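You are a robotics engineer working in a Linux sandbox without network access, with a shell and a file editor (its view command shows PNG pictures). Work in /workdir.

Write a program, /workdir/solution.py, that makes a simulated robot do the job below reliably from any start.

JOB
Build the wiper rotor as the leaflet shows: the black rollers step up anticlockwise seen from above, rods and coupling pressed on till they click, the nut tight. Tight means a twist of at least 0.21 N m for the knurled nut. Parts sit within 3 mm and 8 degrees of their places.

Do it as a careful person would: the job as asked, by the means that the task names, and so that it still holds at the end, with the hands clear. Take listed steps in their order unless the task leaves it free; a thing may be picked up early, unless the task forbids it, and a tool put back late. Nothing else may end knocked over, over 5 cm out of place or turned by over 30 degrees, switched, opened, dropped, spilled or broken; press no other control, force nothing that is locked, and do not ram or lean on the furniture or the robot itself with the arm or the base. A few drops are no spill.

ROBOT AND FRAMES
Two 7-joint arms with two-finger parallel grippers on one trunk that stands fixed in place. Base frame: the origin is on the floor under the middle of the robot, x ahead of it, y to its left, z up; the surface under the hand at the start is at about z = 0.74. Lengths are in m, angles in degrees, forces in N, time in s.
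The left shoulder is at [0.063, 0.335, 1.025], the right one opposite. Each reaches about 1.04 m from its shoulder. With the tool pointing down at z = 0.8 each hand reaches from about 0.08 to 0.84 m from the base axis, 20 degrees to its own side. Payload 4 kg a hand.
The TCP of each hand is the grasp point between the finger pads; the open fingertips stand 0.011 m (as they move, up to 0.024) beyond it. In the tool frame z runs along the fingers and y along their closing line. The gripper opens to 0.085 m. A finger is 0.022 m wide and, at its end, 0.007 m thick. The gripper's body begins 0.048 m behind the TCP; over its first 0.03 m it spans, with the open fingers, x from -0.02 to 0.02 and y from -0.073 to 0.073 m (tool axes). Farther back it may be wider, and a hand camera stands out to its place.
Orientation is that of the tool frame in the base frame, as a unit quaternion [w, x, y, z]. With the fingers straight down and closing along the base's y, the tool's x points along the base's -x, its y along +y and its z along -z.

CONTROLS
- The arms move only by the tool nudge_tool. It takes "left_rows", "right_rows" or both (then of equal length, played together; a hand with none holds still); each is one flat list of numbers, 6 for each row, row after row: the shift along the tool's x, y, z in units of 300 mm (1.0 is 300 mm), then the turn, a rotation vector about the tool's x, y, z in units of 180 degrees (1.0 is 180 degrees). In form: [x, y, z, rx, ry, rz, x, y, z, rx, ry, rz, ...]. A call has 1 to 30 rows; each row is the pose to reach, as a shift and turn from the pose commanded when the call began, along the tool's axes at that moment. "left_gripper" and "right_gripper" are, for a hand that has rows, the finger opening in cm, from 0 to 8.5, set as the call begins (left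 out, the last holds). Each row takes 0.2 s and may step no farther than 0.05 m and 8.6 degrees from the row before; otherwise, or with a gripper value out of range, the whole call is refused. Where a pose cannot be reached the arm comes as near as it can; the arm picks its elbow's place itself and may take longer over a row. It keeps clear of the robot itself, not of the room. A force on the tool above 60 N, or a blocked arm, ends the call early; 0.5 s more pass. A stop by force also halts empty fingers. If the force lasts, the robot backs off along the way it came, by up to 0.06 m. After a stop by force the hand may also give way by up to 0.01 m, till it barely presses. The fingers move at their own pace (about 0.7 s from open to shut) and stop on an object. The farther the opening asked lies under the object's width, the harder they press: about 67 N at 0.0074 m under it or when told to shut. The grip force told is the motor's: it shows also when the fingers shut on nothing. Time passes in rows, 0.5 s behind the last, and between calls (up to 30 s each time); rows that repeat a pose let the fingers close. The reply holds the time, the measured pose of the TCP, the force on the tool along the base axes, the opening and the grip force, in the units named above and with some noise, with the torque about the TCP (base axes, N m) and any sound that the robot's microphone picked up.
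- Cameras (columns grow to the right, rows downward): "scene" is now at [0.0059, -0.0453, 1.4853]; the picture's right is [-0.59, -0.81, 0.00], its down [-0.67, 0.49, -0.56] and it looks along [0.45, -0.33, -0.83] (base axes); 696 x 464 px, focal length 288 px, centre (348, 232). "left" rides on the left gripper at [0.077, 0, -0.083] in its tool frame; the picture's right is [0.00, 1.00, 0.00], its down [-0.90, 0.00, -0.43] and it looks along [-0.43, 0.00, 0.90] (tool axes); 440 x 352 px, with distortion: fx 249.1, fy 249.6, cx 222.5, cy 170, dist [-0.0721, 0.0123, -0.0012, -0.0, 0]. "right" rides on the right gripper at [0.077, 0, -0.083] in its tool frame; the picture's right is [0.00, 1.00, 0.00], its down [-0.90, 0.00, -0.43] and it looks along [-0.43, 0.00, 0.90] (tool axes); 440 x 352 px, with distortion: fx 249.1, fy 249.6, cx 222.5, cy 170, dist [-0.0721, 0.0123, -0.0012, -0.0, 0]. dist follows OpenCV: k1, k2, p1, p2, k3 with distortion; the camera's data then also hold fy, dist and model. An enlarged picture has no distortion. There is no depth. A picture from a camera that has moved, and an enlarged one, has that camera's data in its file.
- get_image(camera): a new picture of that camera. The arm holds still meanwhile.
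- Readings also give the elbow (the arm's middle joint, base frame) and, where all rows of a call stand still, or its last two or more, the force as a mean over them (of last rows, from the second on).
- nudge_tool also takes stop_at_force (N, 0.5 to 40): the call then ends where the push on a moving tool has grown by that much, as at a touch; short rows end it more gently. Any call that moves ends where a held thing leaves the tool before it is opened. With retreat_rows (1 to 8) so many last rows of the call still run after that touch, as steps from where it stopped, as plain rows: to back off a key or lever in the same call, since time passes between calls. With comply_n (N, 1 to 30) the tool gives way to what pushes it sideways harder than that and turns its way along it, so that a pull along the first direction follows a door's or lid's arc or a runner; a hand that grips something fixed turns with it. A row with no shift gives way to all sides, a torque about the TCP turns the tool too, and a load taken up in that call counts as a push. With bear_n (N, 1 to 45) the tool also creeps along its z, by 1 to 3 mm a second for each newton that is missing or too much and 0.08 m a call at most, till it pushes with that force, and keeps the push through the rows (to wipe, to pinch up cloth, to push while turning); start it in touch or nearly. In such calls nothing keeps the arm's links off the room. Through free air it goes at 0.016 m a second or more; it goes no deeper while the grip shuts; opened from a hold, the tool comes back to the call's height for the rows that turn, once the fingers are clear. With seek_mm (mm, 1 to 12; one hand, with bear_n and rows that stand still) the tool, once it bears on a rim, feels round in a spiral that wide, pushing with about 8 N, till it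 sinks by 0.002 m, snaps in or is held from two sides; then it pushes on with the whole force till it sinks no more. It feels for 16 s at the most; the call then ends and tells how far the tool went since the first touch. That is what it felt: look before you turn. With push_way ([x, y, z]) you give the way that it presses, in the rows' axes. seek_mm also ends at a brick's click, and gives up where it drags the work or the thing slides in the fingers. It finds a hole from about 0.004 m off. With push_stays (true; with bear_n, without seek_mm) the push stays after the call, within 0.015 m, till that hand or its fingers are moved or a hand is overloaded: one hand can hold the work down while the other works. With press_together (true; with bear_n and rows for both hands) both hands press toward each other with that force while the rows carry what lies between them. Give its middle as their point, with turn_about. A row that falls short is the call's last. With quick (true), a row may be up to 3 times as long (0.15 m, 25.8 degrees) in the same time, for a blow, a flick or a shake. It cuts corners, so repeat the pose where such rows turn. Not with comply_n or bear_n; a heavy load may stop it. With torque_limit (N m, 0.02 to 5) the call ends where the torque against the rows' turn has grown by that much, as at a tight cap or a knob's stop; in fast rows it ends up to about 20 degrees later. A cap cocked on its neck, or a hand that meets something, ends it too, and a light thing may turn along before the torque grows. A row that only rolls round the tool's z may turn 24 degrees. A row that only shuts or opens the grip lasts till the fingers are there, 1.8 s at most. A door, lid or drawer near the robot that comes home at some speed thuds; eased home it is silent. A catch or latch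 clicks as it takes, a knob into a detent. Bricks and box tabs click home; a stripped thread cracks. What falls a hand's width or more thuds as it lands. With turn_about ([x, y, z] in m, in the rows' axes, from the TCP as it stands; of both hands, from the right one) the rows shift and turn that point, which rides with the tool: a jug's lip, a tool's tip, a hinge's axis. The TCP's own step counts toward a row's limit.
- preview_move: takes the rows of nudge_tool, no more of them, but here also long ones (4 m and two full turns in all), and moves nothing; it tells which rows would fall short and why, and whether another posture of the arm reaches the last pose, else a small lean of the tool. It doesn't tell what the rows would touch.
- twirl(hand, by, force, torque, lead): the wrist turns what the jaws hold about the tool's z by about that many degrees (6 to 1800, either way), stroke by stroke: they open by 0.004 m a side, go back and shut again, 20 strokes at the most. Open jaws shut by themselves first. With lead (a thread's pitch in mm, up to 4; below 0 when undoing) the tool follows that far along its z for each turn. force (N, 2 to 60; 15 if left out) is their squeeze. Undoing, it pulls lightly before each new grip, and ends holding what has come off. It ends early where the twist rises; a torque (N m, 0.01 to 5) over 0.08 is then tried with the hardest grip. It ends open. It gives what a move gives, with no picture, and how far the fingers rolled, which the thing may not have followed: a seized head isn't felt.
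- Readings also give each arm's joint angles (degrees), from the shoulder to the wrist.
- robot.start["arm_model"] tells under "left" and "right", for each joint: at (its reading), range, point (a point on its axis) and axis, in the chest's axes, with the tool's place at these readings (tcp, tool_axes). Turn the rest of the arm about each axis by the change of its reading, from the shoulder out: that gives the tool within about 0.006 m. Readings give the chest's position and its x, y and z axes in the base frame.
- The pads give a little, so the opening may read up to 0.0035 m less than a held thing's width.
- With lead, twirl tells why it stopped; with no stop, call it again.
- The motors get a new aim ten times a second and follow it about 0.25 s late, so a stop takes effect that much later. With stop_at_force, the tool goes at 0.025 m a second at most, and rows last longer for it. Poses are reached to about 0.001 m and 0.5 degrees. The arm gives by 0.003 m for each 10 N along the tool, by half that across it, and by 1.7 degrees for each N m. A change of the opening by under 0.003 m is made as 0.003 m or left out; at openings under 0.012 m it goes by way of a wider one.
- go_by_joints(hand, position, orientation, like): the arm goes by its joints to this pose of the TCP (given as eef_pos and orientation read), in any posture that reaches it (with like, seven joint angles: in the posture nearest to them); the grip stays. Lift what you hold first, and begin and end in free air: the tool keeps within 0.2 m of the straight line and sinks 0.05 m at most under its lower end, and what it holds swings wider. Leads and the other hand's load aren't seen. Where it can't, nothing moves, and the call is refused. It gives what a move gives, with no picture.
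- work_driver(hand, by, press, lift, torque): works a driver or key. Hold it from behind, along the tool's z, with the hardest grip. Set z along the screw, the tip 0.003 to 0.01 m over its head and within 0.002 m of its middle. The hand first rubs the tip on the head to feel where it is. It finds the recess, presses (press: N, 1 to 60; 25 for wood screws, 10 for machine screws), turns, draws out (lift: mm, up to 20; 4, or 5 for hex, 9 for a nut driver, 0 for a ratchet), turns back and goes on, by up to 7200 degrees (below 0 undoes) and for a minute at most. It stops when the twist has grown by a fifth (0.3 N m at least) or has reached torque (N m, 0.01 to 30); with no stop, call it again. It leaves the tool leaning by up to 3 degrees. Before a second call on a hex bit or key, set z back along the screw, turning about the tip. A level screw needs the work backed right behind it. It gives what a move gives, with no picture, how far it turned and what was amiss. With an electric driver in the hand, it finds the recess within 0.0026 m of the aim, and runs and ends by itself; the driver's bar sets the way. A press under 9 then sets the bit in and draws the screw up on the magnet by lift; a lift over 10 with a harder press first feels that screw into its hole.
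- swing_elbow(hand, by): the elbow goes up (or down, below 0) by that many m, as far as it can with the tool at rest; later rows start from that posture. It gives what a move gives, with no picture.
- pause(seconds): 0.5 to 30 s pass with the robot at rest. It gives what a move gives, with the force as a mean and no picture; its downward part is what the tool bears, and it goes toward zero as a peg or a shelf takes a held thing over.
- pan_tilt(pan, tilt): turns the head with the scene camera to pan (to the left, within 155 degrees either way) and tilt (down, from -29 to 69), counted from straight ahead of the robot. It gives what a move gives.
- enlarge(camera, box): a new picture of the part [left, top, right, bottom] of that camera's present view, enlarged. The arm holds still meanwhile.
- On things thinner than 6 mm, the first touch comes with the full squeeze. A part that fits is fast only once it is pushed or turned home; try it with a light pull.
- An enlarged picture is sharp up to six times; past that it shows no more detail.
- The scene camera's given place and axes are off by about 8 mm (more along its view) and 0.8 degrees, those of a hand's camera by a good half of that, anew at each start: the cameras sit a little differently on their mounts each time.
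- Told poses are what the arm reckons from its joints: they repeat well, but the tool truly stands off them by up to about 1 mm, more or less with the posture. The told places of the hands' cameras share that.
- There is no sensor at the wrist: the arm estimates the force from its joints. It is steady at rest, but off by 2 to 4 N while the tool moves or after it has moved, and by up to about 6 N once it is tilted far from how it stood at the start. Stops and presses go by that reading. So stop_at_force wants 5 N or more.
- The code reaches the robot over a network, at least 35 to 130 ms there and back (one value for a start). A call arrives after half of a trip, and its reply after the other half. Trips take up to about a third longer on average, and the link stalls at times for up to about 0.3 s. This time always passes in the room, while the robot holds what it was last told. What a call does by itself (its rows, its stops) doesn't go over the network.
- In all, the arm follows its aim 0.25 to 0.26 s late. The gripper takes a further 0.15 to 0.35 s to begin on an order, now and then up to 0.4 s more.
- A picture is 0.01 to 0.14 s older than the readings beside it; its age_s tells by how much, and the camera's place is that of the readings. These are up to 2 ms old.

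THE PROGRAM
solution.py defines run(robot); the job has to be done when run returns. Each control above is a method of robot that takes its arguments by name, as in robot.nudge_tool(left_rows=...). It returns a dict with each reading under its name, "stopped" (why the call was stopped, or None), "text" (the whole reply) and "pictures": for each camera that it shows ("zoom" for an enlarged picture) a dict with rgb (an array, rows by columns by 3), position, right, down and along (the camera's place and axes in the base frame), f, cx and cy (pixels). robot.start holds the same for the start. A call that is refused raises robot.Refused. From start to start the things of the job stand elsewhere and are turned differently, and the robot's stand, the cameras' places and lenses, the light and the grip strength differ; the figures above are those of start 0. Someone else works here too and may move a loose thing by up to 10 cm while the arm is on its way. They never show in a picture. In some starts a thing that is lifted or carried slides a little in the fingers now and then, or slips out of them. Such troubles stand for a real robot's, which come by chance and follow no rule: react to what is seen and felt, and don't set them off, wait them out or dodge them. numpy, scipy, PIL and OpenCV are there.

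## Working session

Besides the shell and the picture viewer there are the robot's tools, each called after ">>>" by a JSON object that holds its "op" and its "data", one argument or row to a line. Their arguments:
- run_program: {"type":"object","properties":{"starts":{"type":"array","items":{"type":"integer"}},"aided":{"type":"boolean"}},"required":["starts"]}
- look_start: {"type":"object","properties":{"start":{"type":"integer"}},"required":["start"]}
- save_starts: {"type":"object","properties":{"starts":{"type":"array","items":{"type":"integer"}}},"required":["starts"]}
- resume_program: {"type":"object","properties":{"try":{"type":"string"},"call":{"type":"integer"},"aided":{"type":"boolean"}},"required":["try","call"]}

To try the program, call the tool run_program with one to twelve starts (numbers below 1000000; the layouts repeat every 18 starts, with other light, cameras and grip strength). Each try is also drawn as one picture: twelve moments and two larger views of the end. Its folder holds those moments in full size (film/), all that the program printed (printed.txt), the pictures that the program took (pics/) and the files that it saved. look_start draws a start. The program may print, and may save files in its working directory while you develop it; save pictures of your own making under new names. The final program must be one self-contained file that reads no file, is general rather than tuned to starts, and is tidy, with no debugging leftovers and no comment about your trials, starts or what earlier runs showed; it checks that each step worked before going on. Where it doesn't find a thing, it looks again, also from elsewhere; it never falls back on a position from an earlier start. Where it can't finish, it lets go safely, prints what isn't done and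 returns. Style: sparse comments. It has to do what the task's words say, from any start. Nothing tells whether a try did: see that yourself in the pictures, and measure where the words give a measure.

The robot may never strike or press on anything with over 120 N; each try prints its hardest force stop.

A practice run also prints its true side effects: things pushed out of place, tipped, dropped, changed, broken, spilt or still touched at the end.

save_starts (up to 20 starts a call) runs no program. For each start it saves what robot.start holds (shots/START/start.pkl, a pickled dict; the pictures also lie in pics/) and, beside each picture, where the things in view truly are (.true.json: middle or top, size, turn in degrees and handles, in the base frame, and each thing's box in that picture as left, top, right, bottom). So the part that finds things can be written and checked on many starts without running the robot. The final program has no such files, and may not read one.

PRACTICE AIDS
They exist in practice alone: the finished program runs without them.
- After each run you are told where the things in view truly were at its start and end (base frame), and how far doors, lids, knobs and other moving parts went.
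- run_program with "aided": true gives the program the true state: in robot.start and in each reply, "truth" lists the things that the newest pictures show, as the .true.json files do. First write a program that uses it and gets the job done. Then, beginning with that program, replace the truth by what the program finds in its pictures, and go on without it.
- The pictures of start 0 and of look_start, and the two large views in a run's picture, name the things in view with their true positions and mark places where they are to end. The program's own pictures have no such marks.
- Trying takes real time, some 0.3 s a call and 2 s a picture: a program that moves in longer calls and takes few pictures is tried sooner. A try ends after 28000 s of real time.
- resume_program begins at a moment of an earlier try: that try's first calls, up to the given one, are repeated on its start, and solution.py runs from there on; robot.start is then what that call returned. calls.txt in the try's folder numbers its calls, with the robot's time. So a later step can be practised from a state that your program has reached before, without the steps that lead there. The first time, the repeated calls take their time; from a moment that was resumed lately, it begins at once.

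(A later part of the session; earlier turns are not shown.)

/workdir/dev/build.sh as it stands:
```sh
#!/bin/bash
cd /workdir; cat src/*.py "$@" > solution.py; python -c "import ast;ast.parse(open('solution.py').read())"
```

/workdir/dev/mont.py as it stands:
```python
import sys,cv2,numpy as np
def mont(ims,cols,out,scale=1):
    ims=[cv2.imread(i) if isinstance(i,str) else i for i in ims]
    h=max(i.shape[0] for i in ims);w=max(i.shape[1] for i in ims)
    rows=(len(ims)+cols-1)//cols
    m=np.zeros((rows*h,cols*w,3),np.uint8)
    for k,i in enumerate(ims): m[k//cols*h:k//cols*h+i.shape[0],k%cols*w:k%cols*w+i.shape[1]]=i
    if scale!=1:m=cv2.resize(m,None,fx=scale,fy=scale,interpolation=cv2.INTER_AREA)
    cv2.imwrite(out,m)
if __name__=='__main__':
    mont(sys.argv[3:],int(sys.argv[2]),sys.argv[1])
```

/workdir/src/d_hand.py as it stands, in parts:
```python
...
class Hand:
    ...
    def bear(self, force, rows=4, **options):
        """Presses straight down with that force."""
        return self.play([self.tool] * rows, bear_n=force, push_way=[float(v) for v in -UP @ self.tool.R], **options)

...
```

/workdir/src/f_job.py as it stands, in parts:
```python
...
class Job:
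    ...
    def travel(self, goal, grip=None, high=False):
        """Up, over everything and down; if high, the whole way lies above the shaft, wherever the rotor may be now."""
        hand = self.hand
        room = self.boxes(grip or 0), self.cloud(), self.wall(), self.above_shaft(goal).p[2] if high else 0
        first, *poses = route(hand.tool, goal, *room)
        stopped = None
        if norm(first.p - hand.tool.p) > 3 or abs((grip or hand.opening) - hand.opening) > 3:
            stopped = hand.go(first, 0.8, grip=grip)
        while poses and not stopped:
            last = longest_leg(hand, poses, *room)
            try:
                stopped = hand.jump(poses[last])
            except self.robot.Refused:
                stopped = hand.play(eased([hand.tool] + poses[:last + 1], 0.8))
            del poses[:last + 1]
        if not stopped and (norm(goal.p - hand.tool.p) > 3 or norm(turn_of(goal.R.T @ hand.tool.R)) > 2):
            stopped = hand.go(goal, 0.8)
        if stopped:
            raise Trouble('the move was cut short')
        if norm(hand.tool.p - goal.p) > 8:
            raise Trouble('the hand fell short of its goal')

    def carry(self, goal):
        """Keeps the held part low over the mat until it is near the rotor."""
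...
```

```bash
cd /workdir && awk '/== thrust ring on rod A/{f=1} /== thrust ring on rod C/{f=0} f' mock/1/log.txt | cut -c1-150; grep -n "cpu" mock/1/log.txt | tail -2; grep "stroke" mock/{0,1,15,8}/log.txt; grep follows mock/15/log.txt | sed -n '1p;10p;16,22p'
```

```text
== thrust ring on rod A cpu 13
  grasp [ 554.6 -175.4  740. ] [  5.1 160.   25. ]
play<go<travel t=128.5 [ 772.3 -163.5  969.4] F [0. 0. 0.] w 36.0 g 50 
jump<travel<pick t=131.0 [ 710.8 -167.1  964.6] F [0. 0. 0.] w 36.0 g 50  [  9  45   0  55 -11  69  45]
jump<travel<pick t=135.4 [ 557.1 -176.3  814.8] F [0. 0. 0.] w 36.0 g 50  [ 10  58   0  62 -12  83 -26]
play<go<travel t=136.6 [ 557.1 -176.3  799.8] F [0. 0. 0.] w 36.0 g 50 
  [17] fit pick [ 555.9 -175.2  740.6] y 160.0 d [-0.7  0.3  0.6] [ 0. -0. -0.] sup 1.00
play<go<pick t=138.0 [ 558.3 -176.1  780.3] F [0. 0. 0.] w 36.0 g 50 
play<go<pick t=139.2 [ 558.3 -176.1  766.8] F [0. 0. 0.] w 36.0 g 50 
play<grip<close_on t=140.2 [ 558.3 -176.1  766.8] F [0. 0. 0.] w 20.5 g 50 
play<go<lift t=141.4 [ 558.3 -176.1  791.8] F [0. 0. 0.] w 20.5 g 50 
play<go<travel t=142.6 [ 558.3 -176.1  824.5] F [0. 0. 0.] w 20.5 g 50 
jump<travel<carry t=147.0 [ 558.3 -176.1  844.6] F [0. 0. 0.] w 20.5 g 50  [29 50  0 74 22 73 47]
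jump<travel<carry t=149.6 [ 558.3 -176.1  824.5] F [0. 0. 0.] w 20.5 g 50  [ 31  39   0 102  41  38  76]
play<go<travel t=151.4 [ 558.3 -176.1  971.8] F [0. 0. 0.] w 20.5 g 50 
jump<travel<carry t=154.7 [723.4 -90.9 971.8] F [0. 0. 0.] w 20.5 g 50  [ 30  53   0  42  24  77 107]
  [18] fit measure_rotor [ 733.2 -136.2  739.8] y 100.1 d [-0.4 -0.1 -0.2] [-0.  -0.   0.1] sup 0.94
  [19] fit see_held [725.  -92.4 945.5] y -40.0 d [-0.4 -0.2 -0. ] [ 0.  -0.4  0. ] sup 1.00 1.00 1.00
play<line_up<_l t=156.5 [724.  -91.4 909.6] F [0. 0. 0.] w 20.5 g 50 
  lined [220.    0.7] foot [  0.    0.  123.5] grip [ 9.1 -0.2 24.8]
  gap 123.5
play<go<insert t=157.9 [724.  -91.4 786.9] F [0. 0. 0.] w 20.5 g 50 
  gap 0.7
  gap 0.7
  gap 0.7
play<grip<let_go t=158.9 [724.  -91.4 786.8] F [0. 0. 0.] w 32.0 g 50 
play<go<lift t=161.3 [724.  -91.4 933.9] F [0. 0. 0.] w 32.0 g 50 
  [20] fit check [725.2 -92.6 760.3] y 100.1 d [0.4 0.2 0.6] [-0.  0. -0.] sup 0.96
== thrust ring on rod B cpu 15
  grasp [355.1 -19.2 740. ] [  2.6 230.    0. ]
play<go<travel t=162.7 [724.  -91.4 961.9] F [0. 0. 0.] w 36.0 g 50 
jump<travel<pick t=168.6 [355.1 -19.2 812.2] F [0. 0. 0.] w 36.0 g 50  [ 46  34   0 108   0  37   4]
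play<go<travel t=169.8 [355.1 -19.2 797.3] F [0. 0. 0.] w 36.0 g 50 
  [21] fit pick [355.2 -18.5 740.3] y -130.0 d [-0.1  0.   0.3] [-0. -0. -0.] sup 1.00
play<go<pick t=171.2 [355.2 -18.5 777.7] F [0. 0. 0.] w 36.0 g 50 
play<go<pick t=172.4 [355.2 -18.5 764.2] F [0. 0. 0.] w 36.0 g 50 
play<grip<close_on t=173.4 [355.2 -18.5 764.2] F [0. 0. 0.] w 20.5 g 50 
play<go<lift t=174.6 [355.2 -18.5 789.2] F [0. 0. 0.] w 20.5 g 50 
play<go<travel t=175.8 [355.2 -18.5 813.8] F [0. 0. 0.] w 20.5 g 50 
jump<travel<carry t=178.0 [527.9 -72.3 817.8] F [0. 0. 0.] w 20.5 g 50  [29 44  0 86  0 50 31]
play<go<travel t=178.8 [527.9 -72.3 813.6] F [0. 0. 0.] w 20.5 g 50 
play<go<travel t=180.6 [527.9 -72.3 969.4] F [0. 0. 0.] w 20.5 g 50 
jump<travel<carry t=183.5 [ 699.5 -164.5  969.4] F [0. 0. 0.] w 20.5 g 50  [14 55  0 32  0 93 46]
  [22] fit measure_rotor [ 732.9 -136.1  739.9] y 100.0 d [0.2 0.2 0.1] [ 0.   0.  -0.1] sup 0.92
  [23] fit see_held [ 699.6 -164.1  946.2] y -119.9 d [-0.4 -0.2  0.6] [ 0.  -0.6  0. ] sup 1.00 1.00 1.00
play<line_up<_l t=185.3 [ 699.  -165.   906.6] F [0. 0. 0.] w 20.5 g 50 
  lined [140.   50.7] foot [ -0.    0.  123.5] grip [ 0.4 -0.2 23.2]
  gap 123.5
play<go<insert t=186.5 [ 699.  -165.   833.8] F [0. 0. 0.] w 20.5 g 50 
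  gap 50.7
  gap 50.7
  gap 50.7
play<grip<let_go t=187.5 [ 699.  -165.   833.8] F [0. 0. 0.] w 32.0 g 50 
play<go<lift t=189.1 [ 699. -165.  910.] F [0. 0. 0.] w 32.0 g 50 
  [24] fit check [ 699.3 -164.1  761.1] y 100.0 d [ 0.3 -0.1  1.2] [ 0.  0. -0.] sup 0.98
497:== knurled nut cpu 41
709:== coupling cpu 78
mock/0/log.txt:  stroke (0, np.float64(227.93355867568513), 120)
mock/1/log.txt:  stroke (-12, np.float64(246.08617788086593), 100)
mock/15/log.txt:  stroke (0, np.float64(235.9206603686416), 120)
mock/8/log.txt:  stroke (0, np.float64(258.72872730804556), 120)
  follows False wound 120 tq 0.01 yaw 113.2 [  3.6   4.8   8.6 124.9  -0.9  50.4 -58.5]
  follows False wound 1200 tq -0.19 yaw 113.2 [  2.4   5.4   7.3 125.4  -0.9  49.3 -58.5]
  follows False wound 1820 tq 0.12 yaw 113.2 [ -6.6   5.9  -2.4 125.5   0.3  48.6  39.9]
  follows False wound 1840 tq -0.06 yaw 113.2 [ -4.9   5.9  -0.6 125.6   0.1  48.6  20.2]
  follows False wound 1860 tq 0.08 yaw 113.2 [ -3.3   5.8   1.2 125.6  -0.2  48.5   0.5]
  follows False wound 1880 tq -0.08 yaw 113.2 [ -1.7   5.8   2.9 125.7  -0.4  48.5 -19.2]
  follows False wound 1900 tq 0.03 yaw 113.2 [ -0.1   5.8   4.7 125.7  -0.6  48.5 -38.9]
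  follows False wound 1920 tq -0.14 yaw 113.2 [  1.5   5.8   6.5 125.8  -0.9  48.5 -58.6]
  follows False wound 1940 tq 0.15 yaw 113.2 [ -6.8   6.   -2.6 125.6   0.4  48.4  39.9]
```

```bash
cd /workdir && sed -i 's/if not stopped and (norm(goal.p - hand.tool.p) > 3 or/if not stopped and (norm(goal.p - hand.tool.p) > 6 or/' src/f_job.py && dev/build.sh dev/debug.py dev/full.py
```

```text
(no output)
```

>>> {"op": "run_program", "data": {
  "starts": [0,1,4,15,3,6]
}}

```text
start 0: the program ran to its end; ended at 468 s after 295 calls; force stops 0; side effects: none; picture: runs/017_start0/film.png
truly, at the start (base frame, m): rotor shaft middle [0.406, -0.404, 0.836], turned -105.0 degrees; thrust ring middle [0.559, -0.084, 0.744], turned -110.0 degrees; short roller middle [0.312, -0.084, 0.75], turned -69.0 degrees; long roller middle [0.327, -0.025, 0.758], turned -45.0 degrees; long roller middle [0.488, 0.114, 0.758], turned 20.0 degrees; thrust ring middle [0.317, 0.078, 0.744], turned -102.0 degrees; long roller middle [0.384, -0.099, 0.758], turned -113.0 degrees; short roller middle [0.502, -0.061, 0.75], turned -170.0 degrees; long roller middle [0.539, -0.007, 0.758], turned -177.0 degrees; thrust ring middle [0.318, 0.026, 0.744], turned 33.0 degrees; long roller middle [0.441, 0.015, 0.758], turned -103.0 degrees; long roller middle [0.432, -0.072, 0.758], turned 176.0 degrees; short roller middle [0.569, -0.167, 0.75], turned -55.0 degrees; top spider middle [0.453, -0.207, 0.75], turned -14.0 degrees; distributor dish middle [0.226, -0.484, 0.747], turned -95.0 degrees; guide rod middle [0.625, -0.235, 0.807], turned -90.0 degrees
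truly, at the end (base frame, m): rotor shaft middle [0.406, -0.404, 0.836], turned -105.0 degrees; thrust ring middle [0.438, -0.373, 0.765], turned 141.0 degrees; short roller middle [0.312, -0.084, 0.75], turned -69.0 degrees; long roller middle [0.327, -0.025, 0.758], turned -45.0 degrees; long roller middle [0.488, 0.114, 0.758], turned 20.0 degrees; thrust ring middle [0.417, -0.447, 0.765], turned -67.0 degrees; long roller middle [0.363, -0.393, 0.787], turned -147.0 degrees; short roller middle [0.502, -0.061, 0.75], turned -170.0 degrees; long roller middle [0.539, -0.007, 0.758], turned -177.0 degrees; long roller middle [0.441, 0.015, 0.758], turned -103.0 degrees; long roller middle [0.432, -0.072, 0.758], turned 176.0 degrees; short roller middle [0.438, -0.373, 0.779], turned -100.0 degrees; top spider middle [0.453, -0.207, 0.75], turned -14.0 degrees; distributor dish middle [0.226, -0.484, 0.747], turned -95.0 degrees; guide rod middle [0.418, -0.447, 0.812], turned -25.0 degrees; guide rod middle [0.364, -0.393, 0.812], turned -75.0 degrees
white roller in layer 1 of rod B: the white roller is not where it was
white roller in layer 1 of rod B: the white roller is not where it was
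white roller in layer 1 of rod C: the white roller is not where it was
white roller in layer 1 of rod C: the white roller is not where it was
white roller in layer 1 of rod C: the white roller is not where it was
white roller in layer 1 of rod C: the white roller is not where it was
white roller in layer 1 of rod C: the white roller is not where it was
white roller in layer 1 of rod C: the white roller is not where it was
white roller in layer 1 of rod C: the white roller is not where it was
Stopped: white roller in layer 1 of rod C keeps failing. Not done: white roller in layer 1 of rod C, white roller in layer 2 of rod A, black roller in layer 2 of rod B, white roller in layer 2 of rod C, white roller in layer 3 of rod A, white roller in layer 3 of rod B, black roller in layer 3 of rod C, top spider, distributor dish, knurled nut, coupling

start 1: the program ran to its end; ended at 227 s after 141 calls; force stops 0; side effects: none; picture: runs/017_start1/film.png
truly, at the start (base frame, m): rotor shaft middle [0.733, -0.136, 0.836], turned -170.0 degrees; thrust ring middle [0.374, 0.112, 0.744], turned 93.0 degrees; short roller middle [0.473, -0.126, 0.75], turned -119.0 degrees; long roller middle [0.523, -0.034, 0.758], turned 122.0 degrees; long roller middle [0.524, 0.023, 0.758], turned 89.0 degrees; thrust ring middle [0.555, -0.175, 0.744], turned 100.0 degrees; long roller middle [0.613, -0.064, 0.758], turned 15.0 degrees; short roller middle [0.613, -0.147, 0.75], turned 84.0 degrees; long roller middle [0.465, -0.075, 0.758], turned 61.0 degrees; thrust ring middle [0.355, -0.019, 0.744], turned 115.0 degrees; long roller middle [0.406, -0.13, 0.758], turned -52.0 degrees; long roller middle [0.525, -0.112, 0.758], turned -5.0 degrees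; short roller middle [0.655, 0.074, 0.75], turned 24.0 degrees; top spider middle [0.48, -0.328, 0.75], turned -98.0 degrees; distributor dish middle [0.43, -0.474, 0.747], turned 82.0 degrees; guide rod middle [0.775, -0.235, 0.807], turned -90.0 degrees
truly, at the end (base frame, m): rotor shaft middle [0.733, -0.136, 0.836], turned -170.0 degrees; thrust ring middle [0.374, 0.112, 0.744], turned 93.0 degrees; short roller middle [0.473, -0.126, 0.75], turned -119.0 degrees; long roller middle [0.523, -0.034, 0.758], turned 122.0 degrees; long roller middle [0.524, 0.023, 0.758], turned 89.0 degrees; thrust ring middle [0.555, -0.175, 0.744], turned 100.0 degrees; long roller middle [0.613, -0.064, 0.758], turned 15.0 degrees; short roller middle [0.613, -0.147, 0.75], turned 84.0 degrees; long roller middle [0.465, -0.075, 0.758], turned 61.0 degrees; thrust ring middle [0.355, -0.019, 0.744], turned 115.0 degrees; long roller middle [0.406, -0.13, 0.758], turned -52.0 degrees; long roller middle [0.525, -0.112, 0.758], turned -5.0 degrees; short roller middle [0.655, 0.074, 0.75], turned 24.0 degrees; top spider middle [0.48, -0.328, 0.75], turned -98.0 degrees; distributor dish middle [0.43, -0.474, 0.747], turned 82.0 degrees; guide rod middle [0.725, -0.093, 0.812], turned -129.0 degrees
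guide rod C: the guide rod has left the fingers
guide rod C: no guide rod is to be had
guide rod C: no guide rod is to be had
guide rod C: no guide rod is to be had
guide rod C: no guide rod is to be had
guide rod C: no guide rod is to be had
guide rod C: no guide rod is to be had
Stopped: guide rod C keeps failing. Not done: guide rod C, thrust ring on rod A, thrust ring on rod B, thrust ring on rod C, black roller in layer 1 of rod A, white roller in layer 1 of rod B, white roller in layer 1 of rod C, white roller in layer 2 of rod A, black roller in layer 2 of rod B, white roller in layer 2 of rod C, white roller in layer 3 of rod A, white roller in layer 3 of rod B, black roller in layer 3 of rod C, top spider, distributor dish, knurled nut, coupling

start 4: the program ran to its end; ended at 237 s after 146 calls; force stops 0; side effects: none; picture: runs/017_start4/film.png
truly, at the start (base frame, m): rotor shaft middle [0.557, -0.215, 0.836], turned 82.0 degrees; thrust ring middle [0.71, -0.047, 0.744], turned -133.0 degrees; short roller middle [0.652, -0.089, 0.75], turned 135.0 degrees; long roller middle [0.432, 0.013, 0.758], turned -45.0 degrees; long roller middle [0.557, 0.045, 0.758], turned -7.0 degrees; thrust ring middle [0.424, -0.087, 0.744], turned -139.0 degrees; long roller middle [0.721, 0.006, 0.758], turned 150.0 degrees; short roller middle [0.579, -0.016, 0.75], turned 19.0 degrees; long roller middle [0.519, -0.008, 0.758], turned 6.0 degrees; thrust ring middle [0.657, 0.045, 0.744], turned 89.0 degrees; long roller middle [0.638, -0.023, 0.758], turned -134.0 degrees; long roller middle [0.341, 0.002, 0.758], turned 12.0 degrees; short roller middle [0.608, 0.069, 0.75], turned 7.0 degrees; top spider middle [0.38, -0.266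, 0.75], turned 178.0 degrees; distributor dish middle [0.407, -0.371, 0.747], turned -64.0 degrees; guide rod middle [0.725, -0.235, 0.807], turned -90.0 degrees
truly, at the end (base frame, m): rotor shaft middle [0.557, -0.215, 0.836], turned 82.0 degrees; thrust ring middle [0.71, -0.047, 0.744], turned -133.0 degrees; short roller middle [0.652, -0.089, 0.75], turned 135.0 degrees; long roller middle [0.432, 0.013, 0.758], turned -45.0 degrees; long roller middle [0.557, 0.045, 0.758], turned -7.0 degrees; thrust ring middle [0.424, -0.087, 0.744], turned -139.0 degrees; long roller middle [0.721, 0.006, 0.758], turned 150.0 degrees; short roller middle [0.579, -0.016, 0.75], turned 19.0 degrees; long roller middle [0.519, -0.008, 0.758], turned 6.0 degrees; thrust ring middle [0.657, 0.045, 0.744], turned 89.0 degrees; long roller middle [0.638, -0.023, 0.758], turned -134.0 degrees; long roller middle [0.341, 0.002, 0.758], turned 12.0 degrees; short roller middle [0.608, 0.069, 0.75], turned 7.0 degrees; top spider middle [0.38, -0.266, 0.75], turned 178.0 degrees; distributor dish middle [0.407, -0.371, 0.747], turned -64.0 degrees; guide rod middle [0.54, -0.175, 0.812], turned 2.0 degrees
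guide rod B: the guide rod has left the fingers
guide rod C: no guide rod is to be had
guide rod C: no guide rod is to be had
guide rod C: no guide rod is to be had
guide rod C: no guide rod is to be had
guide rod C: no guide rod is to be had
guide rod C: no guide rod is to be had
guide rod C: no guide rod is to be had
Stopped: guide rod C keeps failing. Not done: guide rod C, thrust ring on rod A, thrust ring on rod B, thrust ring on rod C, black roller in layer 1 of rod A, white roller in layer 1 of rod B, white roller in layer 1 of rod C, white roller in layer 2 of rod A, black roller in layer 2 of rod B, white roller in layer 2 of rod C, white roller in layer 3 of rod A, white roller in layer 3 of rod B, black roller in layer 3 of rod C, top spider, distributor dish, knurled nut, coupling

start 15: the program ran to its end; ended at 911 s after 556 calls; force stops 0; side effects: none; picture: runs/017_start15/film.png
truly, at the start (base frame, m): rotor shaft middle [0.338, -0.35, 0.836], turned -37.0 degrees; thrust ring middle [0.354, 0.018, 0.744], turned 77.0 degrees; short roller middle [0.433, 0.031, 0.75], turned 134.0 degrees; long roller middle [0.536, 0.103, 0.758], turned 9.0 degrees; long roller middle [0.57, -0.068, 0.758], turned 78.0 degrees; thrust ring middle [0.486, 0.011, 0.744], turned -112.0 degrees; long roller middle [0.685, -0.041, 0.758], turned -61.0 degrees; short roller middle [0.308, -0.036, 0.75], turned 175.0 degrees; long roller middle [0.272, 0.065, 0.758], turned 90.0 degrees; thrust ring middle [0.613, -0.12, 0.744], turned -68.0 degrees; long roller middle [0.669, -0.09, 0.758], turned -102.0 degrees; long roller middle [0.6, -0.257, 0.758], turned -62.0 degrees; short roller middle [0.538, -0.26, 0.75], turned -135.0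 degrees; top spider middle [0.422, -0.141, 0.75], turned -165.0 degrees; distributor dish middle [0.603, -0.346, 0.747], turned -84.0 degrees; guide rod middle [0.675, -0.235, 0.807], turned -90.0 degrees
truly, at the end (base frame, m): rotor shaft middle [0.341, -0.346, 0.836], turned -55.0 degrees; short roller middle [0.382, -0.365, 0.851], turned 60.0 degrees; long roller middle [0.305, -0.371, 0.843], turned 4.0 degrees; long roller middle [0.381, -0.365, 0.787], turned 52.0 degrees; thrust ring middle [0.381, -0.364, 0.765], turned 169.0 degrees; long roller middle [0.338, -0.302, 0.843], turned -145.0 degrees; short roller middle [0.305, -0.372, 0.815], turned 3.0 degrees; thrust ring middle [0.338, -0.302, 0.765], turned 67.0 degrees; long roller middle [0.337, -0.302, 0.807], turned -93.0 degrees; long roller middle [0.305, -0.371, 0.787], turned -24.0 degrees; short roller middle [0.337, -0.301, 0.779], turned -69.0 degrees; top spider middle [0.341, -0.335, 0.873], turned -176.0 degrees; distributor dish middle [0.342, -0.346, 0.89], turned -140.0 degrees; guide rod middle [0.381, -0.364, 0.812], turned -125.0 degrees; guide rod middle [0.305, -0.371, 0.812], turned 155.0 degrees; guide rod middle [0.338, -0.302, 0.812], turned -25.0 degrees
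The nut took a twist of about 0.59 N m.
The rotor is built.

start 3: the program ran to its end; ended at 983 s after 605 calls; force stops 0; side effects: none; picture: runs/017_start3/film.png
truly, at the start (base frame, m): rotor shaft middle [0.485, -0.266, 0.836], turned 154.0 degrees; thrust ring middle [0.54, -0.122, 0.744], turned -164.0 degrees; short roller middle [0.476, 0.09, 0.75], turned -171.0 degrees; long roller middle [0.673, -0.004, 0.758], turned -68.0 degrees; long roller middle [0.583, 0.146, 0.758], turned -174.0 degrees; thrust ring middle [0.588, -0.08, 0.744], turned 138.0 degrees; long roller middle [0.586, -0.144, 0.758], turned -11.0 degrees; short roller middle [0.642, -0.075, 0.75], turned -60.0 degrees; long roller middle [0.615, 0.016, 0.758], turned 39.0 degrees; thrust ring middle [0.514, 0.003, 0.744], turned -16.0 degrees; long roller middle [0.533, 0.102, 0.758], turned -174.0 degrees; long roller middle [0.518, -0.049, 0.758], turned -147.0 degrees; short roller middle [0.716, -0.136, 0.75], turned -91.0 degrees; top spider middle [0.57, -0.437, 0.75], turned 9.0 degrees; distributor dish middle [0.442, -0.13, 0.747], turned 136.0 degrees; guide rod middle [0.725, -0.185, 0.807], turned -90.0 degrees
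truly, at the end (base frame, m): rotor shaft middle [0.479, -0.262, 0.836], turned 95.0 degrees; thrust ring middle [0.523, -0.257, 0.765], turned 22.0 degrees; short roller middle [0.461, -0.302, 0.851], turned 14.0 degrees; long roller middle [0.462, -0.301, 0.823], turned -75.0 degrees; long roller middle [0.455, -0.226, 0.843], turned 72.0 degrees; thrust ring middle [0.454, -0.225, 0.765], turned 67.0 degrees; long roller middle [0.454, -0.226, 0.787], turned -66.0 degrees; short roller middle [0.523, -0.257, 0.779], turned 155.0 degrees; long roller middle [0.522, -0.257, 0.807], turned -122.0 degrees; thrust ring middle [0.46, -0.301, 0.765], turned -32.0 degrees; long roller middle [0.523, -0.257, 0.843], turned 121.0 degrees; long roller middle [0.46, -0.302, 0.787], turned 58.0 degrees; short roller middle [0.454, -0.226, 0.815], turned 174.0 degrees; top spider middle [0.473, -0.252, 0.873], turned -146.0 degrees; distributor dish middle [0.479, -0.262, 0.89], turned 28.0 degrees; guide rod middle [0.461, -0.302, 0.812], turned 156.0 degrees
white roller in layer 3 of rod B: the white roller is not where it was
The nut took a twist of about 0.46 N m.
The rotor is built.

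start 6: the program ran to its end; ended at 998 s after 609 calls; force stops 0; side effects: none; picture: runs/017_start6/film.png
truly, at the start (base frame, m): rotor shaft middle [0.526, -0.009, 0.836], turned 68.0 degrees; thrust ring middle [0.559, -0.154, 0.744], turned 1.0 degrees; short roller middle [0.339, -0.279, 0.75], turned 140.0 degrees; long roller middle [0.387, -0.116, 0.758], turned 29.0 degrees; long roller middle [0.439, -0.15, 0.758], turned 41.0 degrees; thrust ring middle [0.72, 0.061, 0.744], turned 31.0 degrees; long roller middle [0.665, 0.056, 0.758], turned -49.0 degrees; short roller middle [0.64, -0.063, 0.75], turned 120.0 degrees; long roller middle [0.336, 0.135, 0.758], turned -68.0 degrees; thrust ring middle [0.347, 0.072, 0.744], turned -179.0 degrees; long roller middle [0.705, -0.067, 0.758], turned -79.0 degrees; long roller middle [0.612, -0.153, 0.758], turned -113.0 degrees; short roller middle [0.531, -0.256, 0.75], turned 78.0 degrees; top spider middle [0.578, -0.409, 0.75], turned -179.0 degrees; distributor dish middle [0.407, -0.393, 0.747], turned -75.0 degrees; guide rod middle [0.725, -0.185, 0.807], turned -90.0 degrees
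truly, at the end (base frame, m): rotor shaft middle [0.518, 0.001, 0.836], turned 4.0 degrees; thrust ring middle [0.554, 0.026, 0.765], turned -113.0 degrees; short roller middle [0.521, -0.043, 0.851], turned 35.0 degrees; long roller middle [0.521, -0.042, 0.823], turned 73.0 degrees; long roller middle [0.521, -0.042, 0.787], turned -104.0 degrees; thrust ring middle [0.521, -0.043, 0.765], turned 116.0 degrees; long roller middle [0.479, 0.021, 0.787], turned -87.0 degrees; short roller middle [0.555, 0.026, 0.779], turned -104.0 degrees; long roller middle [0.479, 0.021, 0.843], turned -155.0 degrees; thrust ring middle [0.479, 0.021, 0.765], turned 137.0 degrees; long roller middle [0.555, 0.026, 0.843], turned 162.0 degrees; long roller middle [0.555, 0.025, 0.807], turned 121.0 degrees; short roller middle [0.479, 0.021, 0.815], turned 62.0 degrees; top spider middle [0.528, 0.007, 0.873], turned 123.0 degrees; distributor dish middle [0.518, 0.002, 0.89], turned -93.0 degrees; guide rod middle [0.555, 0.026, 0.812], turned -77.0 degrees
The nut took a twist of about 0.27 N m.
The rotor is built.
```

```bash
cd /workdir; for s in 1 4; do echo "--- $s"; grep -n -B16 -A1 "PRINT.*has left" runs/017_start$s/log.txt | cut -c1-190; done
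```

```text
--- 1
76-  gap 1.9
77-play<bear<press_home t=109.9 [ 695.6 -164.2  874. ] F [-2.  -1.3 12.5] w 10.0 g 51 
78-play<bear<press_home t=111.3 [ 695.6 -164.   873. ] F [-5.  -2.7 20.2] w 10.0 g 52  heard: snap
79-play<bear<let_go t=113.1 [ 694.9 -163.9  873.1] F [-0.2 -1.3  2.1] w 10.0 g 52 
80-play<grip<let_go t=114.5 [ 694.4 -163.9  871.5] F [-0.1 -0.5 -0.6] w 19.7 g 0 
81-play<go<lift t=115.7 [ 694.2 -164.   910.5] F [-0.9 -0.3 -0.6] w 19.7 g 0 
82-  [12] fit check [ 700.  -163.6  743.6] y 100.5 d [ 0.3 -0.3 -0.2] [ 0.  0. -0.] sup 0.99
83-== guide rod C cpu 13
84-  grasp [ 776.6 -352.9  740. ] [  4.1 160.  -32. ]
85-play<go<travel t=117.9 [ 694.  -164.5  966.7] F [-1.7 -0.5 -1.2] w 23.5 g 0 
86-jump<travel<pick t=120.4 [ 765.  -348.6  926.3] F [ 0.   1.2 -0.3] w 23.5 g 0  [  4  41   1  78  22  34 -40]
87-  [13] fit pick [ 776.5 -353.3  740.1] y 160.0 d [ 0.3 -0.3  0.1] [-0.  0. -0.] sup 0.98
88-play<go<pick t=121.8 [ 764.3 -349.2  906.1] F [-0.9  0.3  0.3] w 23.5 g 0 
89-play<go<pick t=123.8 [ 765. -348.  868.] F [0.3 0.6 0.3] w 23.5 g 0 
90-play<grip<close_on t=125.4 [ 764.5 -349.1  868.7] F [-0.1 -0.2 -0.5] w 10.0 g 52 
91-play<go<lift t=126.7 [ 765.2 -348.6  913.6] F [-0.4  0.  -0.5] w 0.0 g 41 3 (right hand): the held thing left the tool; the commanded 
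92:PRINT guide rod C: the guide rod has left the fingers
93-play<go<travel t=128.5 [ 765.3 -348.6  913.7] F [-0.3 -0.2 -0.6] w 85.3 g 0 
--- 4
43-  gap 1.2
44-play<bear<press_home t=81.5 [ 541.7 -176.3  871.2] F [-2.9 -2.5 13.5] w 9.7 g 39  heard: snap
45-play<bear<let_go t=83.3 [ 541.5 -176.4  871.2] F [ 1.7 -2.   1.7] w 9.7 g 39 
46-play<grip<let_go t=85.1 [ 541.5 -176.4  871.2] F [-0.3 -0.3 -0.9] w 20.0 g 0 
47-play<go<lift t=86.3 [ 541.  -176.6  910.8] F [ 0.3 -0.9 -1.7] w 20.0 g 0 
48-  [8] fit check [ 541.1 -173.9  745.1] y 112.3 d [-0.1 -0.2  0.4] [ 0. -0.  0.] sup 0.99
49-== guide rod B cpu 10
50-  grasp [ 726.2 -292.8  740. ] [  0.9 180.    0. ]
51-play<go<travel t=88.0 [ 541.4 -176.   920.8] F [-0.1  0.2 -1.2] w 24.0 g 0 
52-jump<travel<pick t=89.7 [ 571.5 -196.2  975.6] F [-0.4  0.5 -1. ] w 24.0 g 0  [11 32  0 77 -6 70 75]
53-jump<travel<pick t=94.4 [ 726.2 -293.2  923.6] F [-0.1 -0.7 -0.7] w 24.0 g 0  [ 4 57  2 38 -2 86 -2]
54-  [9] fit pick [ 725.5 -294.4  740.2] y 180.0 d [-0.1  0.1  0.2] [-0.  0. -0.] sup 0.96
55-play<go<pick t=95.7 [ 725.6 -293.8  903.9] F [-1.1 -0.7 -0.1] w 23.5 g 0 
56-play<go<pick t=97.8 [ 725.5 -294.8  867.1] F [-0.1  0.8  0.1] w 24.0 g 0 
57-play<grip<close_on t=99.2 [ 725.3 -294.9  866.7] F [-0.4  0.7 -0.3] w 9.9 g 39 
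58-play<go<lift t=100.5 [ 725.3 -294.4  912.3] F [-1.  -0.9 -0.8] w 0.0 g 31 3 (right hand): the held thing left the tool; the commanded 
59:PRINT guide rod B: the guide rod has left the fingers
60-play<go<travel t=102.5 [ 725.4 -294.4  912.2] F [-0.9 -0.8 -0.8] w 85.1 g 0 
```

```bash
cd /workdir && grep -n -B4 "PRINT.*not where" runs/017_start0/log.txt | grep "fit pick\|stock" | cut -c1-130 | head -8; grep "fit pick" runs/017_start0/log.txt | cut -c1-130 | tail -12; python dev/mont.py /tmp/m.png 2 runs/017_start1/film/$(ls runs/017_start1/film | tail -1) runs/017_start4/film/$(ls runs/017_start4/film | tail -1); ls runs/017_start1/film
```

```text
216-  stock True trim [-0.2 -0.7 -4.8  0.1  0.1 -0. ] black(502,-58,1.6) black(312,-83,0.6) white(433,-71,1.9) white(384,-98,1.9) 
226-  stock True trim [-0.2 -0.7 -4.8  0.1  0.1 -0. ] black(502,-58,1.7) black(312,-83,0.6) white(433,-71,1.9) white(384,-97,1.9) 
262-  stock True trim [-0.2 -0.7 -4.8  0.1  0.1 -0. ] black(502,-58,1.7) black(312,-83,0.6) white(433,-70,1.9) white(440,16,1.9) w
272-  stock True trim [-0.2 -0.7 -4.8  0.1  0.1 -0. ] black(502,-59,1.7) black(312,-83,0.6) white(432,-71,1.9) white(441,16,1.9) w
282-  stock True trim [-0.2 -0.7 -4.8  0.1  0.1 -0. ] black(502,-58,1.7) black(312,-83,0.6) white(433,-71,1.9) white(441,16,1.9) w
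292-  stock True trim [-0.2 -0.7 -4.8  0.1  0.1 -0. ] black(502,-57,1.6) black(312,-82,0.6) white(539,-5,1.9) white(432,-71,1.9) w
302-  stock True trim [-0.2 -0.7 -4.8  0.1  0.1 -0. ] black(502,-58,1.7) black(312,-83,0.6) white(440,16,1.9) white(432,-71,1.9) w
312-  stock True trim [-0.2 -0.7 -4.8  0.1  0.1 -0. ] black(502,-58,1.7) black(311,-83,0.5) white(432,-71,1.9) white(539,-5,1.9) w
  [25] fit pick [317.6  78.8 740.8] y -120.0 d [-0.8  0.   0.8] [-0. -0. -0.] sup 0.99
  [29] fit pick [ 570.2 -166.2  740.1] y -140.0 d [ 0.2 -0.1  0.1] [-0. -0. -0.] sup 0.96
  [33] fit pick [ 515.8 -176.9  740. ] y -160.0 d [ 0.1 -0.1  0. ] [-0.  0. -0.] sup 0.28
  [34] fit pick [ 515.8 -177.   740. ] y -160.0 d [ 0.  -0.2 -0. ] [-0.  0.  0.] sup 0.28
  [35] fit pick [384.6 -99.3 740.6] y -140.0 d [-0.7  0.1  0.6] [-0. -0. -0.] sup 0.98
  [39] fit pick [433.5 -72.5 740.6] y -150.0 d [-0.3 -0.2  0.6] [-0. -0. -0.] sup 0.97
  [40] fit pick [433.8 -72.1 740.6] y -150.0 d [-0.  -0.   0.6] [-0. -0. -0.] sup 0.96
  [41] fit pick [ 516.4 -177.2  739.9] y -160.0 d [ 0.  -0.4 -0.1] [-0.  0.  0.] sup 0.26
  [42] fit pick [ 515.9 -177.4  740. ] y -160.0 d [ 0.  -0.4  0. ] [-0. -0. -0.] sup 0.24
  [43] fit pick [433.7 -72.2 740.6] y -150.0 d [-0.4  0.3  0.6] [-0. -0. -0.] sup 0.99
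  [44] fit pick [ 516.1 -177.4  739.9] y -160.0 d [ 0.2 -0.1 -0.1] [-0.  0.  0.] sup 0.27
  [45] fit pick [ 515.4 -177.1  740. ] y -160.0 d [ 0.  -0.4  0. ] [ 0. -0. -0.] sup 0.29
00_0s.png
01_17s.png
02_37s.png
03_49s.png
04_69s.png
05_80s.png
06_97s.png
07_110s.png
08_132s.png
09_162s.png
10_207s.png
11_227s.png
```

```bash
cd /workdir && python dev/mont.py /tmp/m.png 3 runs/017_start0/o033.jpg runs/017_start0/o039.jpg runs/017_start0/o040.jpg; python - <<'EOF'
import cv2,numpy as np
a=[cv2.imread(f'/workdir/runs/017_start{s}/film.png')[600:,:] for s in (1,4)]
cv2.imwrite('/tmp/n.png',np.vstack(a))
EOF
sed -n '216p' runs/017_start0/log.txt | cut -c1-400; grep -n "stock" runs/017_start0/log.txt | head -1 | cut -c1-500
```

```text
  stock True trim [-0.2 -0.7 -4.8  0.1  0.1 -0. ] black(502,-58,1.6) black(312,-83,0.6) white(433,-71,1.9) white(384,-98,1.9) white(538,-6,1.9) white(441,16,1.9) white(487,115,1.8) white(512,-183,1.0) top s(457,-194,3.5) distr(228,-485,0.9) knurl(270,-281,1.0) coupl(337,-286,1.0)
20:  stock True trim [-0.2 -0.7 -4.8  0.1  0.1 -0. ] guide(626,-232,1.0) guide(627,-292,1.0) guide(627,-352,1.0) thrus(559,-81,1.9) thrus(317,28,1.0) thrus(315,80,1.0) black(571,-164,2.7) black(501,-58,1.7) black(311,-83,0.6) white(384,-98,1.9) white(433,-71,1.9) white(539,-5,1.9) white(441,16,1.9) white(487,115,1.8) white(512,-183,1.0) top s(457,-194,3.4) distr(228,-484,0.9) knurl(269,-281,1.0) coupl(336,-286,0.9)
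```

View /tmp/m.png

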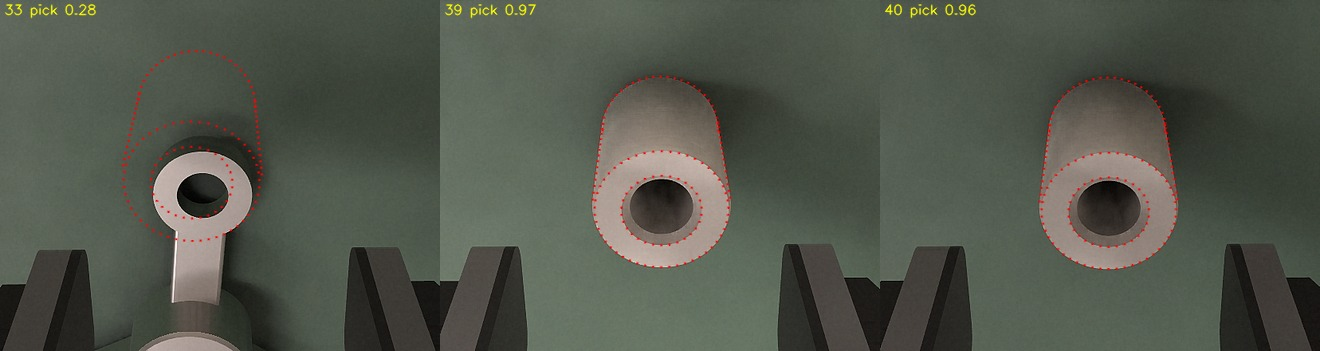

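View /tmp/n.png

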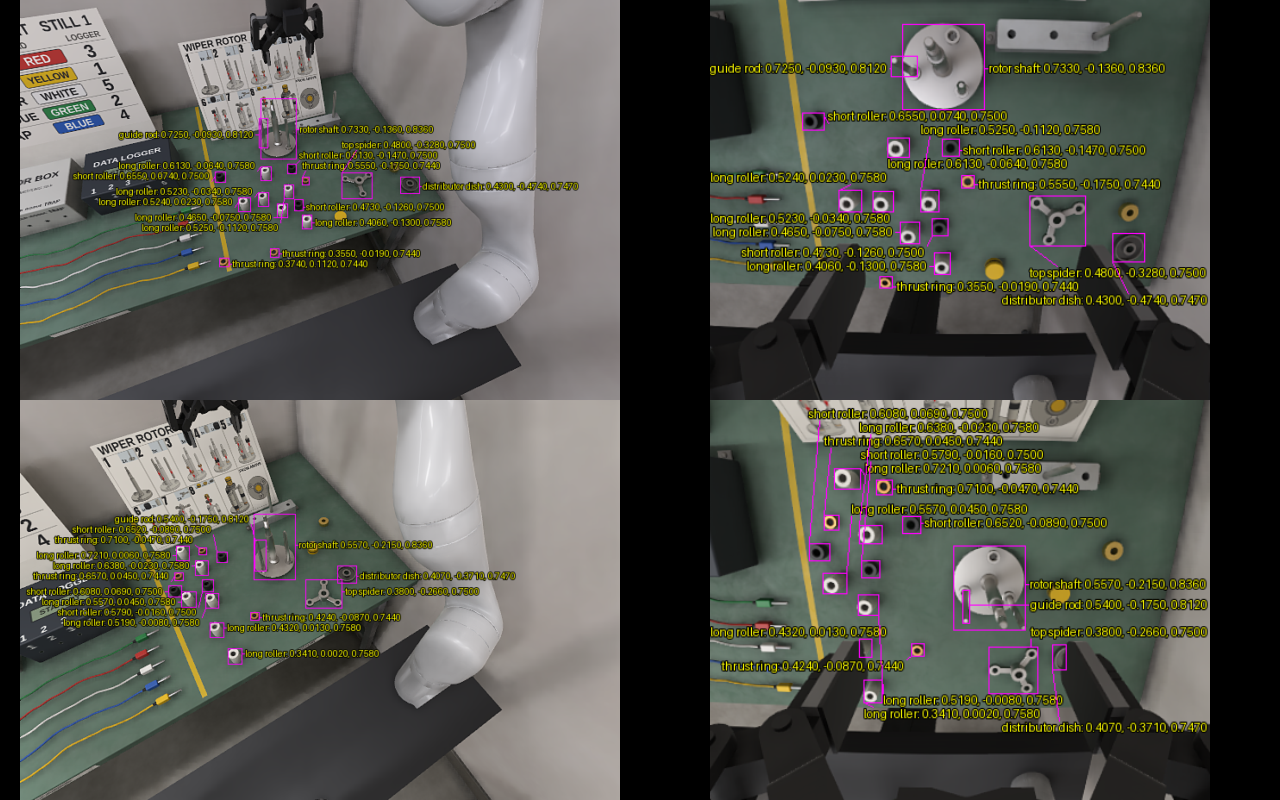

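```bash
cd /workdir && for s in 15 3 6; do echo "--- $s"; awk '/stroke \(/{f=1} /== coupling/{f=0} f' runs/017_start$s/log.txt | grep "stroke\|follows\|fit measure\|bear" | awk '/fit measure/{y=$0; sub(/.*y /,"",y); split(y,a," "); s=$NF; next} /follows/{print $2,$4,"tq",$6,"fit",a[1],s; next} {print substr($0,1,90)}' | tr '\n' ';' | fold -w 2000; echo; done
```

```text
--- 15
  stroke (0, np.float64(236.0612521784348), 120);False 120 tq 0.03 fit 113.8 0.78;False 240 tq -0.12 fit 113.7 0.78;False 360 tq -0.11 fit 113.8 0.80;False 480 tq -0.10 fit 112.7 0.79;False 600 tq -0.06 fit 112.6 0.79;play<bear<let_go t=645.1 [ 337.8 -348.1  929.8] F [-2.5 -3.1  2.2] w 32.0 g 51 ;False 720 tq -0.01 fit 112.8 0.79;False 840 tq -0.16 fit 113.7 0.80;False 960 tq -0.15 fit 111.6 0.80;True 1080 tq -0.05 fit 109.6 0.80;False 1088 tq -0.04 fit 109.5 0.80;False 1208 tq -0.02 fit 109.0 0.80;False 1328 tq 0.04 fit 109.1 0.79;False 1448 tq 0.02 fit 109.2 0.80;False 1568 tq 0.00 fit 108.9 0.79;False 1688 tq -0.05 fit 107.1 0.80;True 1808 tq 0.03 fit 105.9 0.80;False 1816 tq -0.07 fit 105.7 0.82;play<bear<tighten t=787.8 [ 341.9 -345.9  925.1] F [-4.9  3.2 10.4] w 31.6 g 51 ;False 1836 tq -0.17 fit 106.0 0.73;False 1856 tq -0.04 fit 106.0 0.79;False 1876 tq -0.13 fit 105.6 0.81;False 1896 tq 0.04 fit 105.7 0.81;False 1916 tq -0.06 fit 105.6 0.81;False 1936 tq -0.07 fit 105.7 0.81;play<bear<let_go t=802.1 [ 342.1 -350.2  923.8] F [-5.  -5.5  2.7] w 31.2 g 51 ;play<bear<tighten t=811.5 [ 342.7 -345.2  926. ] F [-3.8  1.  11.4] w 31.2 g 50 ;False 1956 tq 0.03 fit 106.0 0.73;False 1976 tq -0.16 fit 105.9 0.78;False 1996 tq -0.14 fit 105.7 0.79;False 2016 tq -0.19 fit 105.6 0.83;False 2036 tq 0.00 fit 105.6 0.80;False 2056 tq 0.03 fit 105.7 0.82;play<bear<let_go t=825.5 [ 342.7 -349.5  925. ] F [-1.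  -7.9  1.8] w 31.2 g 51 ;play<bear<tighten t=835.0 [ 342.5 -345.1  925.1] F [-0.8  0.2 10. ] w 31.2 g 50 ;False 2076 tq -0.13 fit 106.1 0.73;False 2096 tq 0.04 fit 105.9 0.80;False 2116 tq 0.00 fit 105.7 0.82;False 2136 tq -0.06 fit 105.7 0.82;False 2156 tq 0.00 fit 105.7 0.81;False 2176 tq 0.21 fit 105.7 0.80;play<bear<let_go t=848.9 [ 341.9 -347.8  924.6] F [ 1.  -8.8  1.1] w 31.2 g 50 ;play<bear<tighten t=858.6 [ 341.3 -345.7  923.9] F [ 0.1 -1.5 11.5] w 30.8 g 50 ;True 2196 tq 0.55 fit 100.8 0.72;True 2204 tq 0.35 fit 95.2 0.75;play<bear<let_go t=866.5 [ 341.6 -344.7 
 922.9] F [-1.   2.   1.8] w 31.2 g 51 ;
--- 3
  stroke (0, np.float64(248.70366218591838), 120);False 120 tq 0.27 fit 64.4 0.77;False 240 tq 0.17 fit 64.4 0.77;False 360 tq 0.17 fit 63.8 0.79;True 480 tq 0.26 fit 60.5 0.81;False 488 tq 0.25 fit 60.4 0.81;play<bear<let_go t=680.2 [ 484.1 -264.2  931.3] F [-3.4 -6.4  1.6] w 31.6 g 37 ;False 608 tq 0.18 fit 57.0 0.79;True 728 tq 0.13 fit 55.6 0.77;False 736 tq 0.13 fit 55.6 0.81;False 856 tq 0.23 fit 53.9 0.72;False 976 tq 0.18 fit 53.9 0.75;False 1096 tq 0.26 fit 53.5 0.74;False 1216 tq 0.14 fit 53.6 0.76;True 1336 tq 0.17 fit 50.4 0.80;False 1344 tq 0.19 fit 50.4 0.77;play<bear<let_go t=776.9 [ 476.4 -251.1  926.9] F [-3.7 -4.7  2.5] w 31.1 g 38 ;False 1464 tq 0.11 fit 50.5 0.77;False 1584 tq 0.15 fit 47.8 0.76;play<bear<let_go t=803.7 [ 472.9 -246.2  926.1] F [-1.  -6.9  1.7] w 31.6 g 38 ;False 1704 tq 0.21 fit 48.3 0.78;play<bear<let_go t=817.7 [ 472.1 -244.9  927. ] F [-9.  -2.8  3.4] w 31.6 g 38 ;False 1824 tq 0.13 fit 47.7 0.78;play<bear<tighten t=839.3 [ 474.1 -245.6  924.7] F [-7.  -0.4 11.7] w 30.8 g 38 ;False 1844 tq 0.30 fit 47.4 0.83;False 1864 tq 0.15 fit 47.6 0.79;False 1884 tq 0.25 fit 47.7 0.82;False 1904 tq 0.28 fit 47.8 0.78;False 1924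 tq 0.24 fit 47.8 0.80;False 1944 tq 0.21 fit 47.8 0.78;play<bear<let_go t=853.1 [ 474.3 -244.3  923.8] F [-3.8  4.6  1.1] w 30.8 g 38 ;play<bear<tighten t=862.3 [ 473.7 -247.9  924.1] F [-4.2  1.2 10.4] w 30.8 g 38 ;False 1964 tq 0.19 fit 47.3 0.82;False 1984 tq 0.22 fit 47.5 0.80;False 2004 tq 0.17 fit 47.8 0.82;False 2024 tq 0.15 fit 47.7 0.78;False 2044 tq 0.26 fit 47.7 0.76;False 2064 tq 0.12 fit 47.0 0.79;play<bear<let_go t=875.8 [ 474.6 -243.4  922.8] F [-4.8  7.9  2.8] w 30.8 g 38 ;play<bear<tighten t=885.0 [ 474.3 -252.1  924.3] F [-5.9  0.2 12.2] w 30.8 g 38 ;True 2084 tq 0.17 fit 46.6 0.82;False 2092 tq 0.13 fit 46.7 0.81;False 2112 tq 0.17 fit 46.7 0.78;False 2132 tq 0.12 fit 46.8 0.79;False 2152 tq 0.22 fit 45.6 0.78;False 2172 tq 0.15 fit 45.5 0.78;True 2192 tq 0.22 fit 42.5 0.53;False 2200 tq 0.23 fi
t 44.3 0.73;play<bear<let_go t=906.5 [ 478.9 -247.6  923.2] F [4.  7.2 2.3] w 30.8 g 38 ;play<bear<tighten t=916.5 [ 480.6 -256.9  922.8] F [ 0.7 -0.8 10.4] w 31.9 g 38 ;False 2220 tq 0.08 fit 44.6 0.82;False 2240 tq 0.33 fit 44.7 0.79;False 2260 tq 0.62 fit 44.7 0.79;False 2280 tq 0.29 fit 44.5 0.81;True 2300 tq 0.59 fit 32.9 0.80;False 2308 tq 0.73 fit 31.1 0.79;True 2328 tq 0.68 fit 11.7 0.79;True 2336 tq 0.61 fit 5.4 0.74;play<bear<let_go t=938.7 [ 478.1 -255.7  918.2] F [-1.2  3.6  0.4] w 31.1 g 38 ;
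--- 6
  stroke (0, np.float64(274.6587687570541), 120);False 120 tq 0.02 fit 98.1 0.76;False 240 tq 0.04 fit 97.7 0.76;True 360 tq 0.03 fit 90.2 0.80;False 368 tq 0.00 fit 90.1 0.80;play<bear<let_go t=652.1 [525.3  -6.9 934.1] F [-1.  -9.5  2.4] w 31.4 g 30 ;False 488 tq 0.06 fit 88.7 0.79;False 608 tq -0.05 fit 88.6 0.79;False 728 tq 0.09 fit 88.6 0.79;play<bear<let_go t=692.6 [519.7  -1.7 932.3] F [-0.9 -3.5  1.9] w 31.7 g 30 ;False 848 tq -0.08 fit 88.0 0.76;False 968 tq -0.07 fit 76.0 0.34;True 1088 tq -0.16 fit 83.0 0.75;False 1096 tq 0.15 fit 83.1 0.77;play<bear<let_go t=736.7 [519.7  -2.5 932.5] F [5.2 4.9 2.7] w 30.7 g 30 ;False 1216 tq 0.07 fit 83.0 0.76;False 1336 tq -0.11 fit 82.5 0.76;False 1456 tq -0.02 fit 81.4 0.75;True 1576 tq 0.07 fit 78.9 0.72;False 1584 tq -0.07 fit 78.9 0.76;False 1704 tq 0.17 fit 77.0 0.72;False 1824 tq 0.00 fit 77.0 0.75;play<bear<tighten t=827.7 [534.   -9.3 926.7] F [-0.1 -3.5 10.7] w 31.4 g 30 ;False 1844 tq 0.05 fit 77.2 0.77;False 1864 tq 0.06 fit 77.5 0.75;False 1884 tq 0.05 fit 77.5 0.75;False 1904 tq -0.02 fit 77.4 0.69;False 1924 tq -0.10 fit 77.4 0.72;False 1944 tq 0.12 fit 77.0 0.74;play<bear<let_go t=842.3 [531.3  -4.6 925.9] F [1.4 4.3 1.4] w 30.7 g 30 ;play<bear<tighten t=851.9 [533.9  -8.6 926.7] F [ 0.2 -1.  11.8] w 30.7 g 29 ;False 1964 tq 0.09 fit 77.2 0.79;False 1984 tq 0.04 fit 77.2 0.77;False 2004 tq 0.05 fit 77.4 0.73;False 2024 tq 0.09 fit 77.4 0.71;False 2044 tq -0.07 fit 77.4 0.70;False 2064 tq 0.10 fit 77.0 0.74;play<bear<let_go t=866.2 [532.   -5.2 925.7] F [1.4 2.4 3.2] w 30.7 g 30 ;play<bear<tighten t=875.7 [533.9  -7.  926.9] F [ 2.3 -2.4 11.3] w 30.7 g 30 ;False 2084 tq 0.13 fit 77.2 0.77;False 2104 tq -0.16 fit 77.2 0.76;False 2124 tq -0.07 fit 77.4 0.73;False 2144 tq 0.00 fit 77.4 0.70;False 2164 tq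 -0.14 fit 77.4 0.70;False 2184 tq -0.04 fit 77.0 0.74;play<bear<let_go t=890.0 [533.5  -5.9 926. ] F [3.2 0.4 2.6] w 30.7 g 29 ;play<bear<tighten t=899.2 [533.5  -4.2 927.1] F [ 3.2 -2.3 11.4] w 30.7 g 30 
;False 2204 tq 0.01 fit 77.2 0.79;False 2224 tq -0.02 fit 77.2 0.73;False 2244 tq -0.08 fit 77.4 0.72;False 2264 tq 0.18 fit 77.3 0.71;False 2284 tq 0.05 fit 77.4 0.72;False 2304 tq 0.17 fit 77.0 0.75;play<bear<let_go t=914.6 [535.6  -6.8 926.6] F [ 6.5 -4.9  1.4] w 30.7 g 30 ;play<bear<tighten t=924.0 [529.   -1.5 926.5] F [ 5.6 -2.8 11.9] w 30.7 g 30 ;True 2324 tq 0.30 fit 72.9 0.80;False 2332 tq 0.17 fit 72.7 0.79;False 2352 tq 0.44 fit 71.2 0.75;True 2372 tq 0.43 fit 54.1 0.77;False 2380 tq 0.35 fit 53.8 0.74;False 2400 tq 0.30 fit 54.3 0.70;True 2420 tq 0.32 fit 36.1 0.71;False 2428 tq 0.11 fit 33.8 0.68;False 2448 tq 0.16 fit 34.2 0.73;play<bear<let_go t=951.6 [525.   -3.3 919.7] F [-2.1 -6.2  2.5] w 31.4 g 30 ;
```

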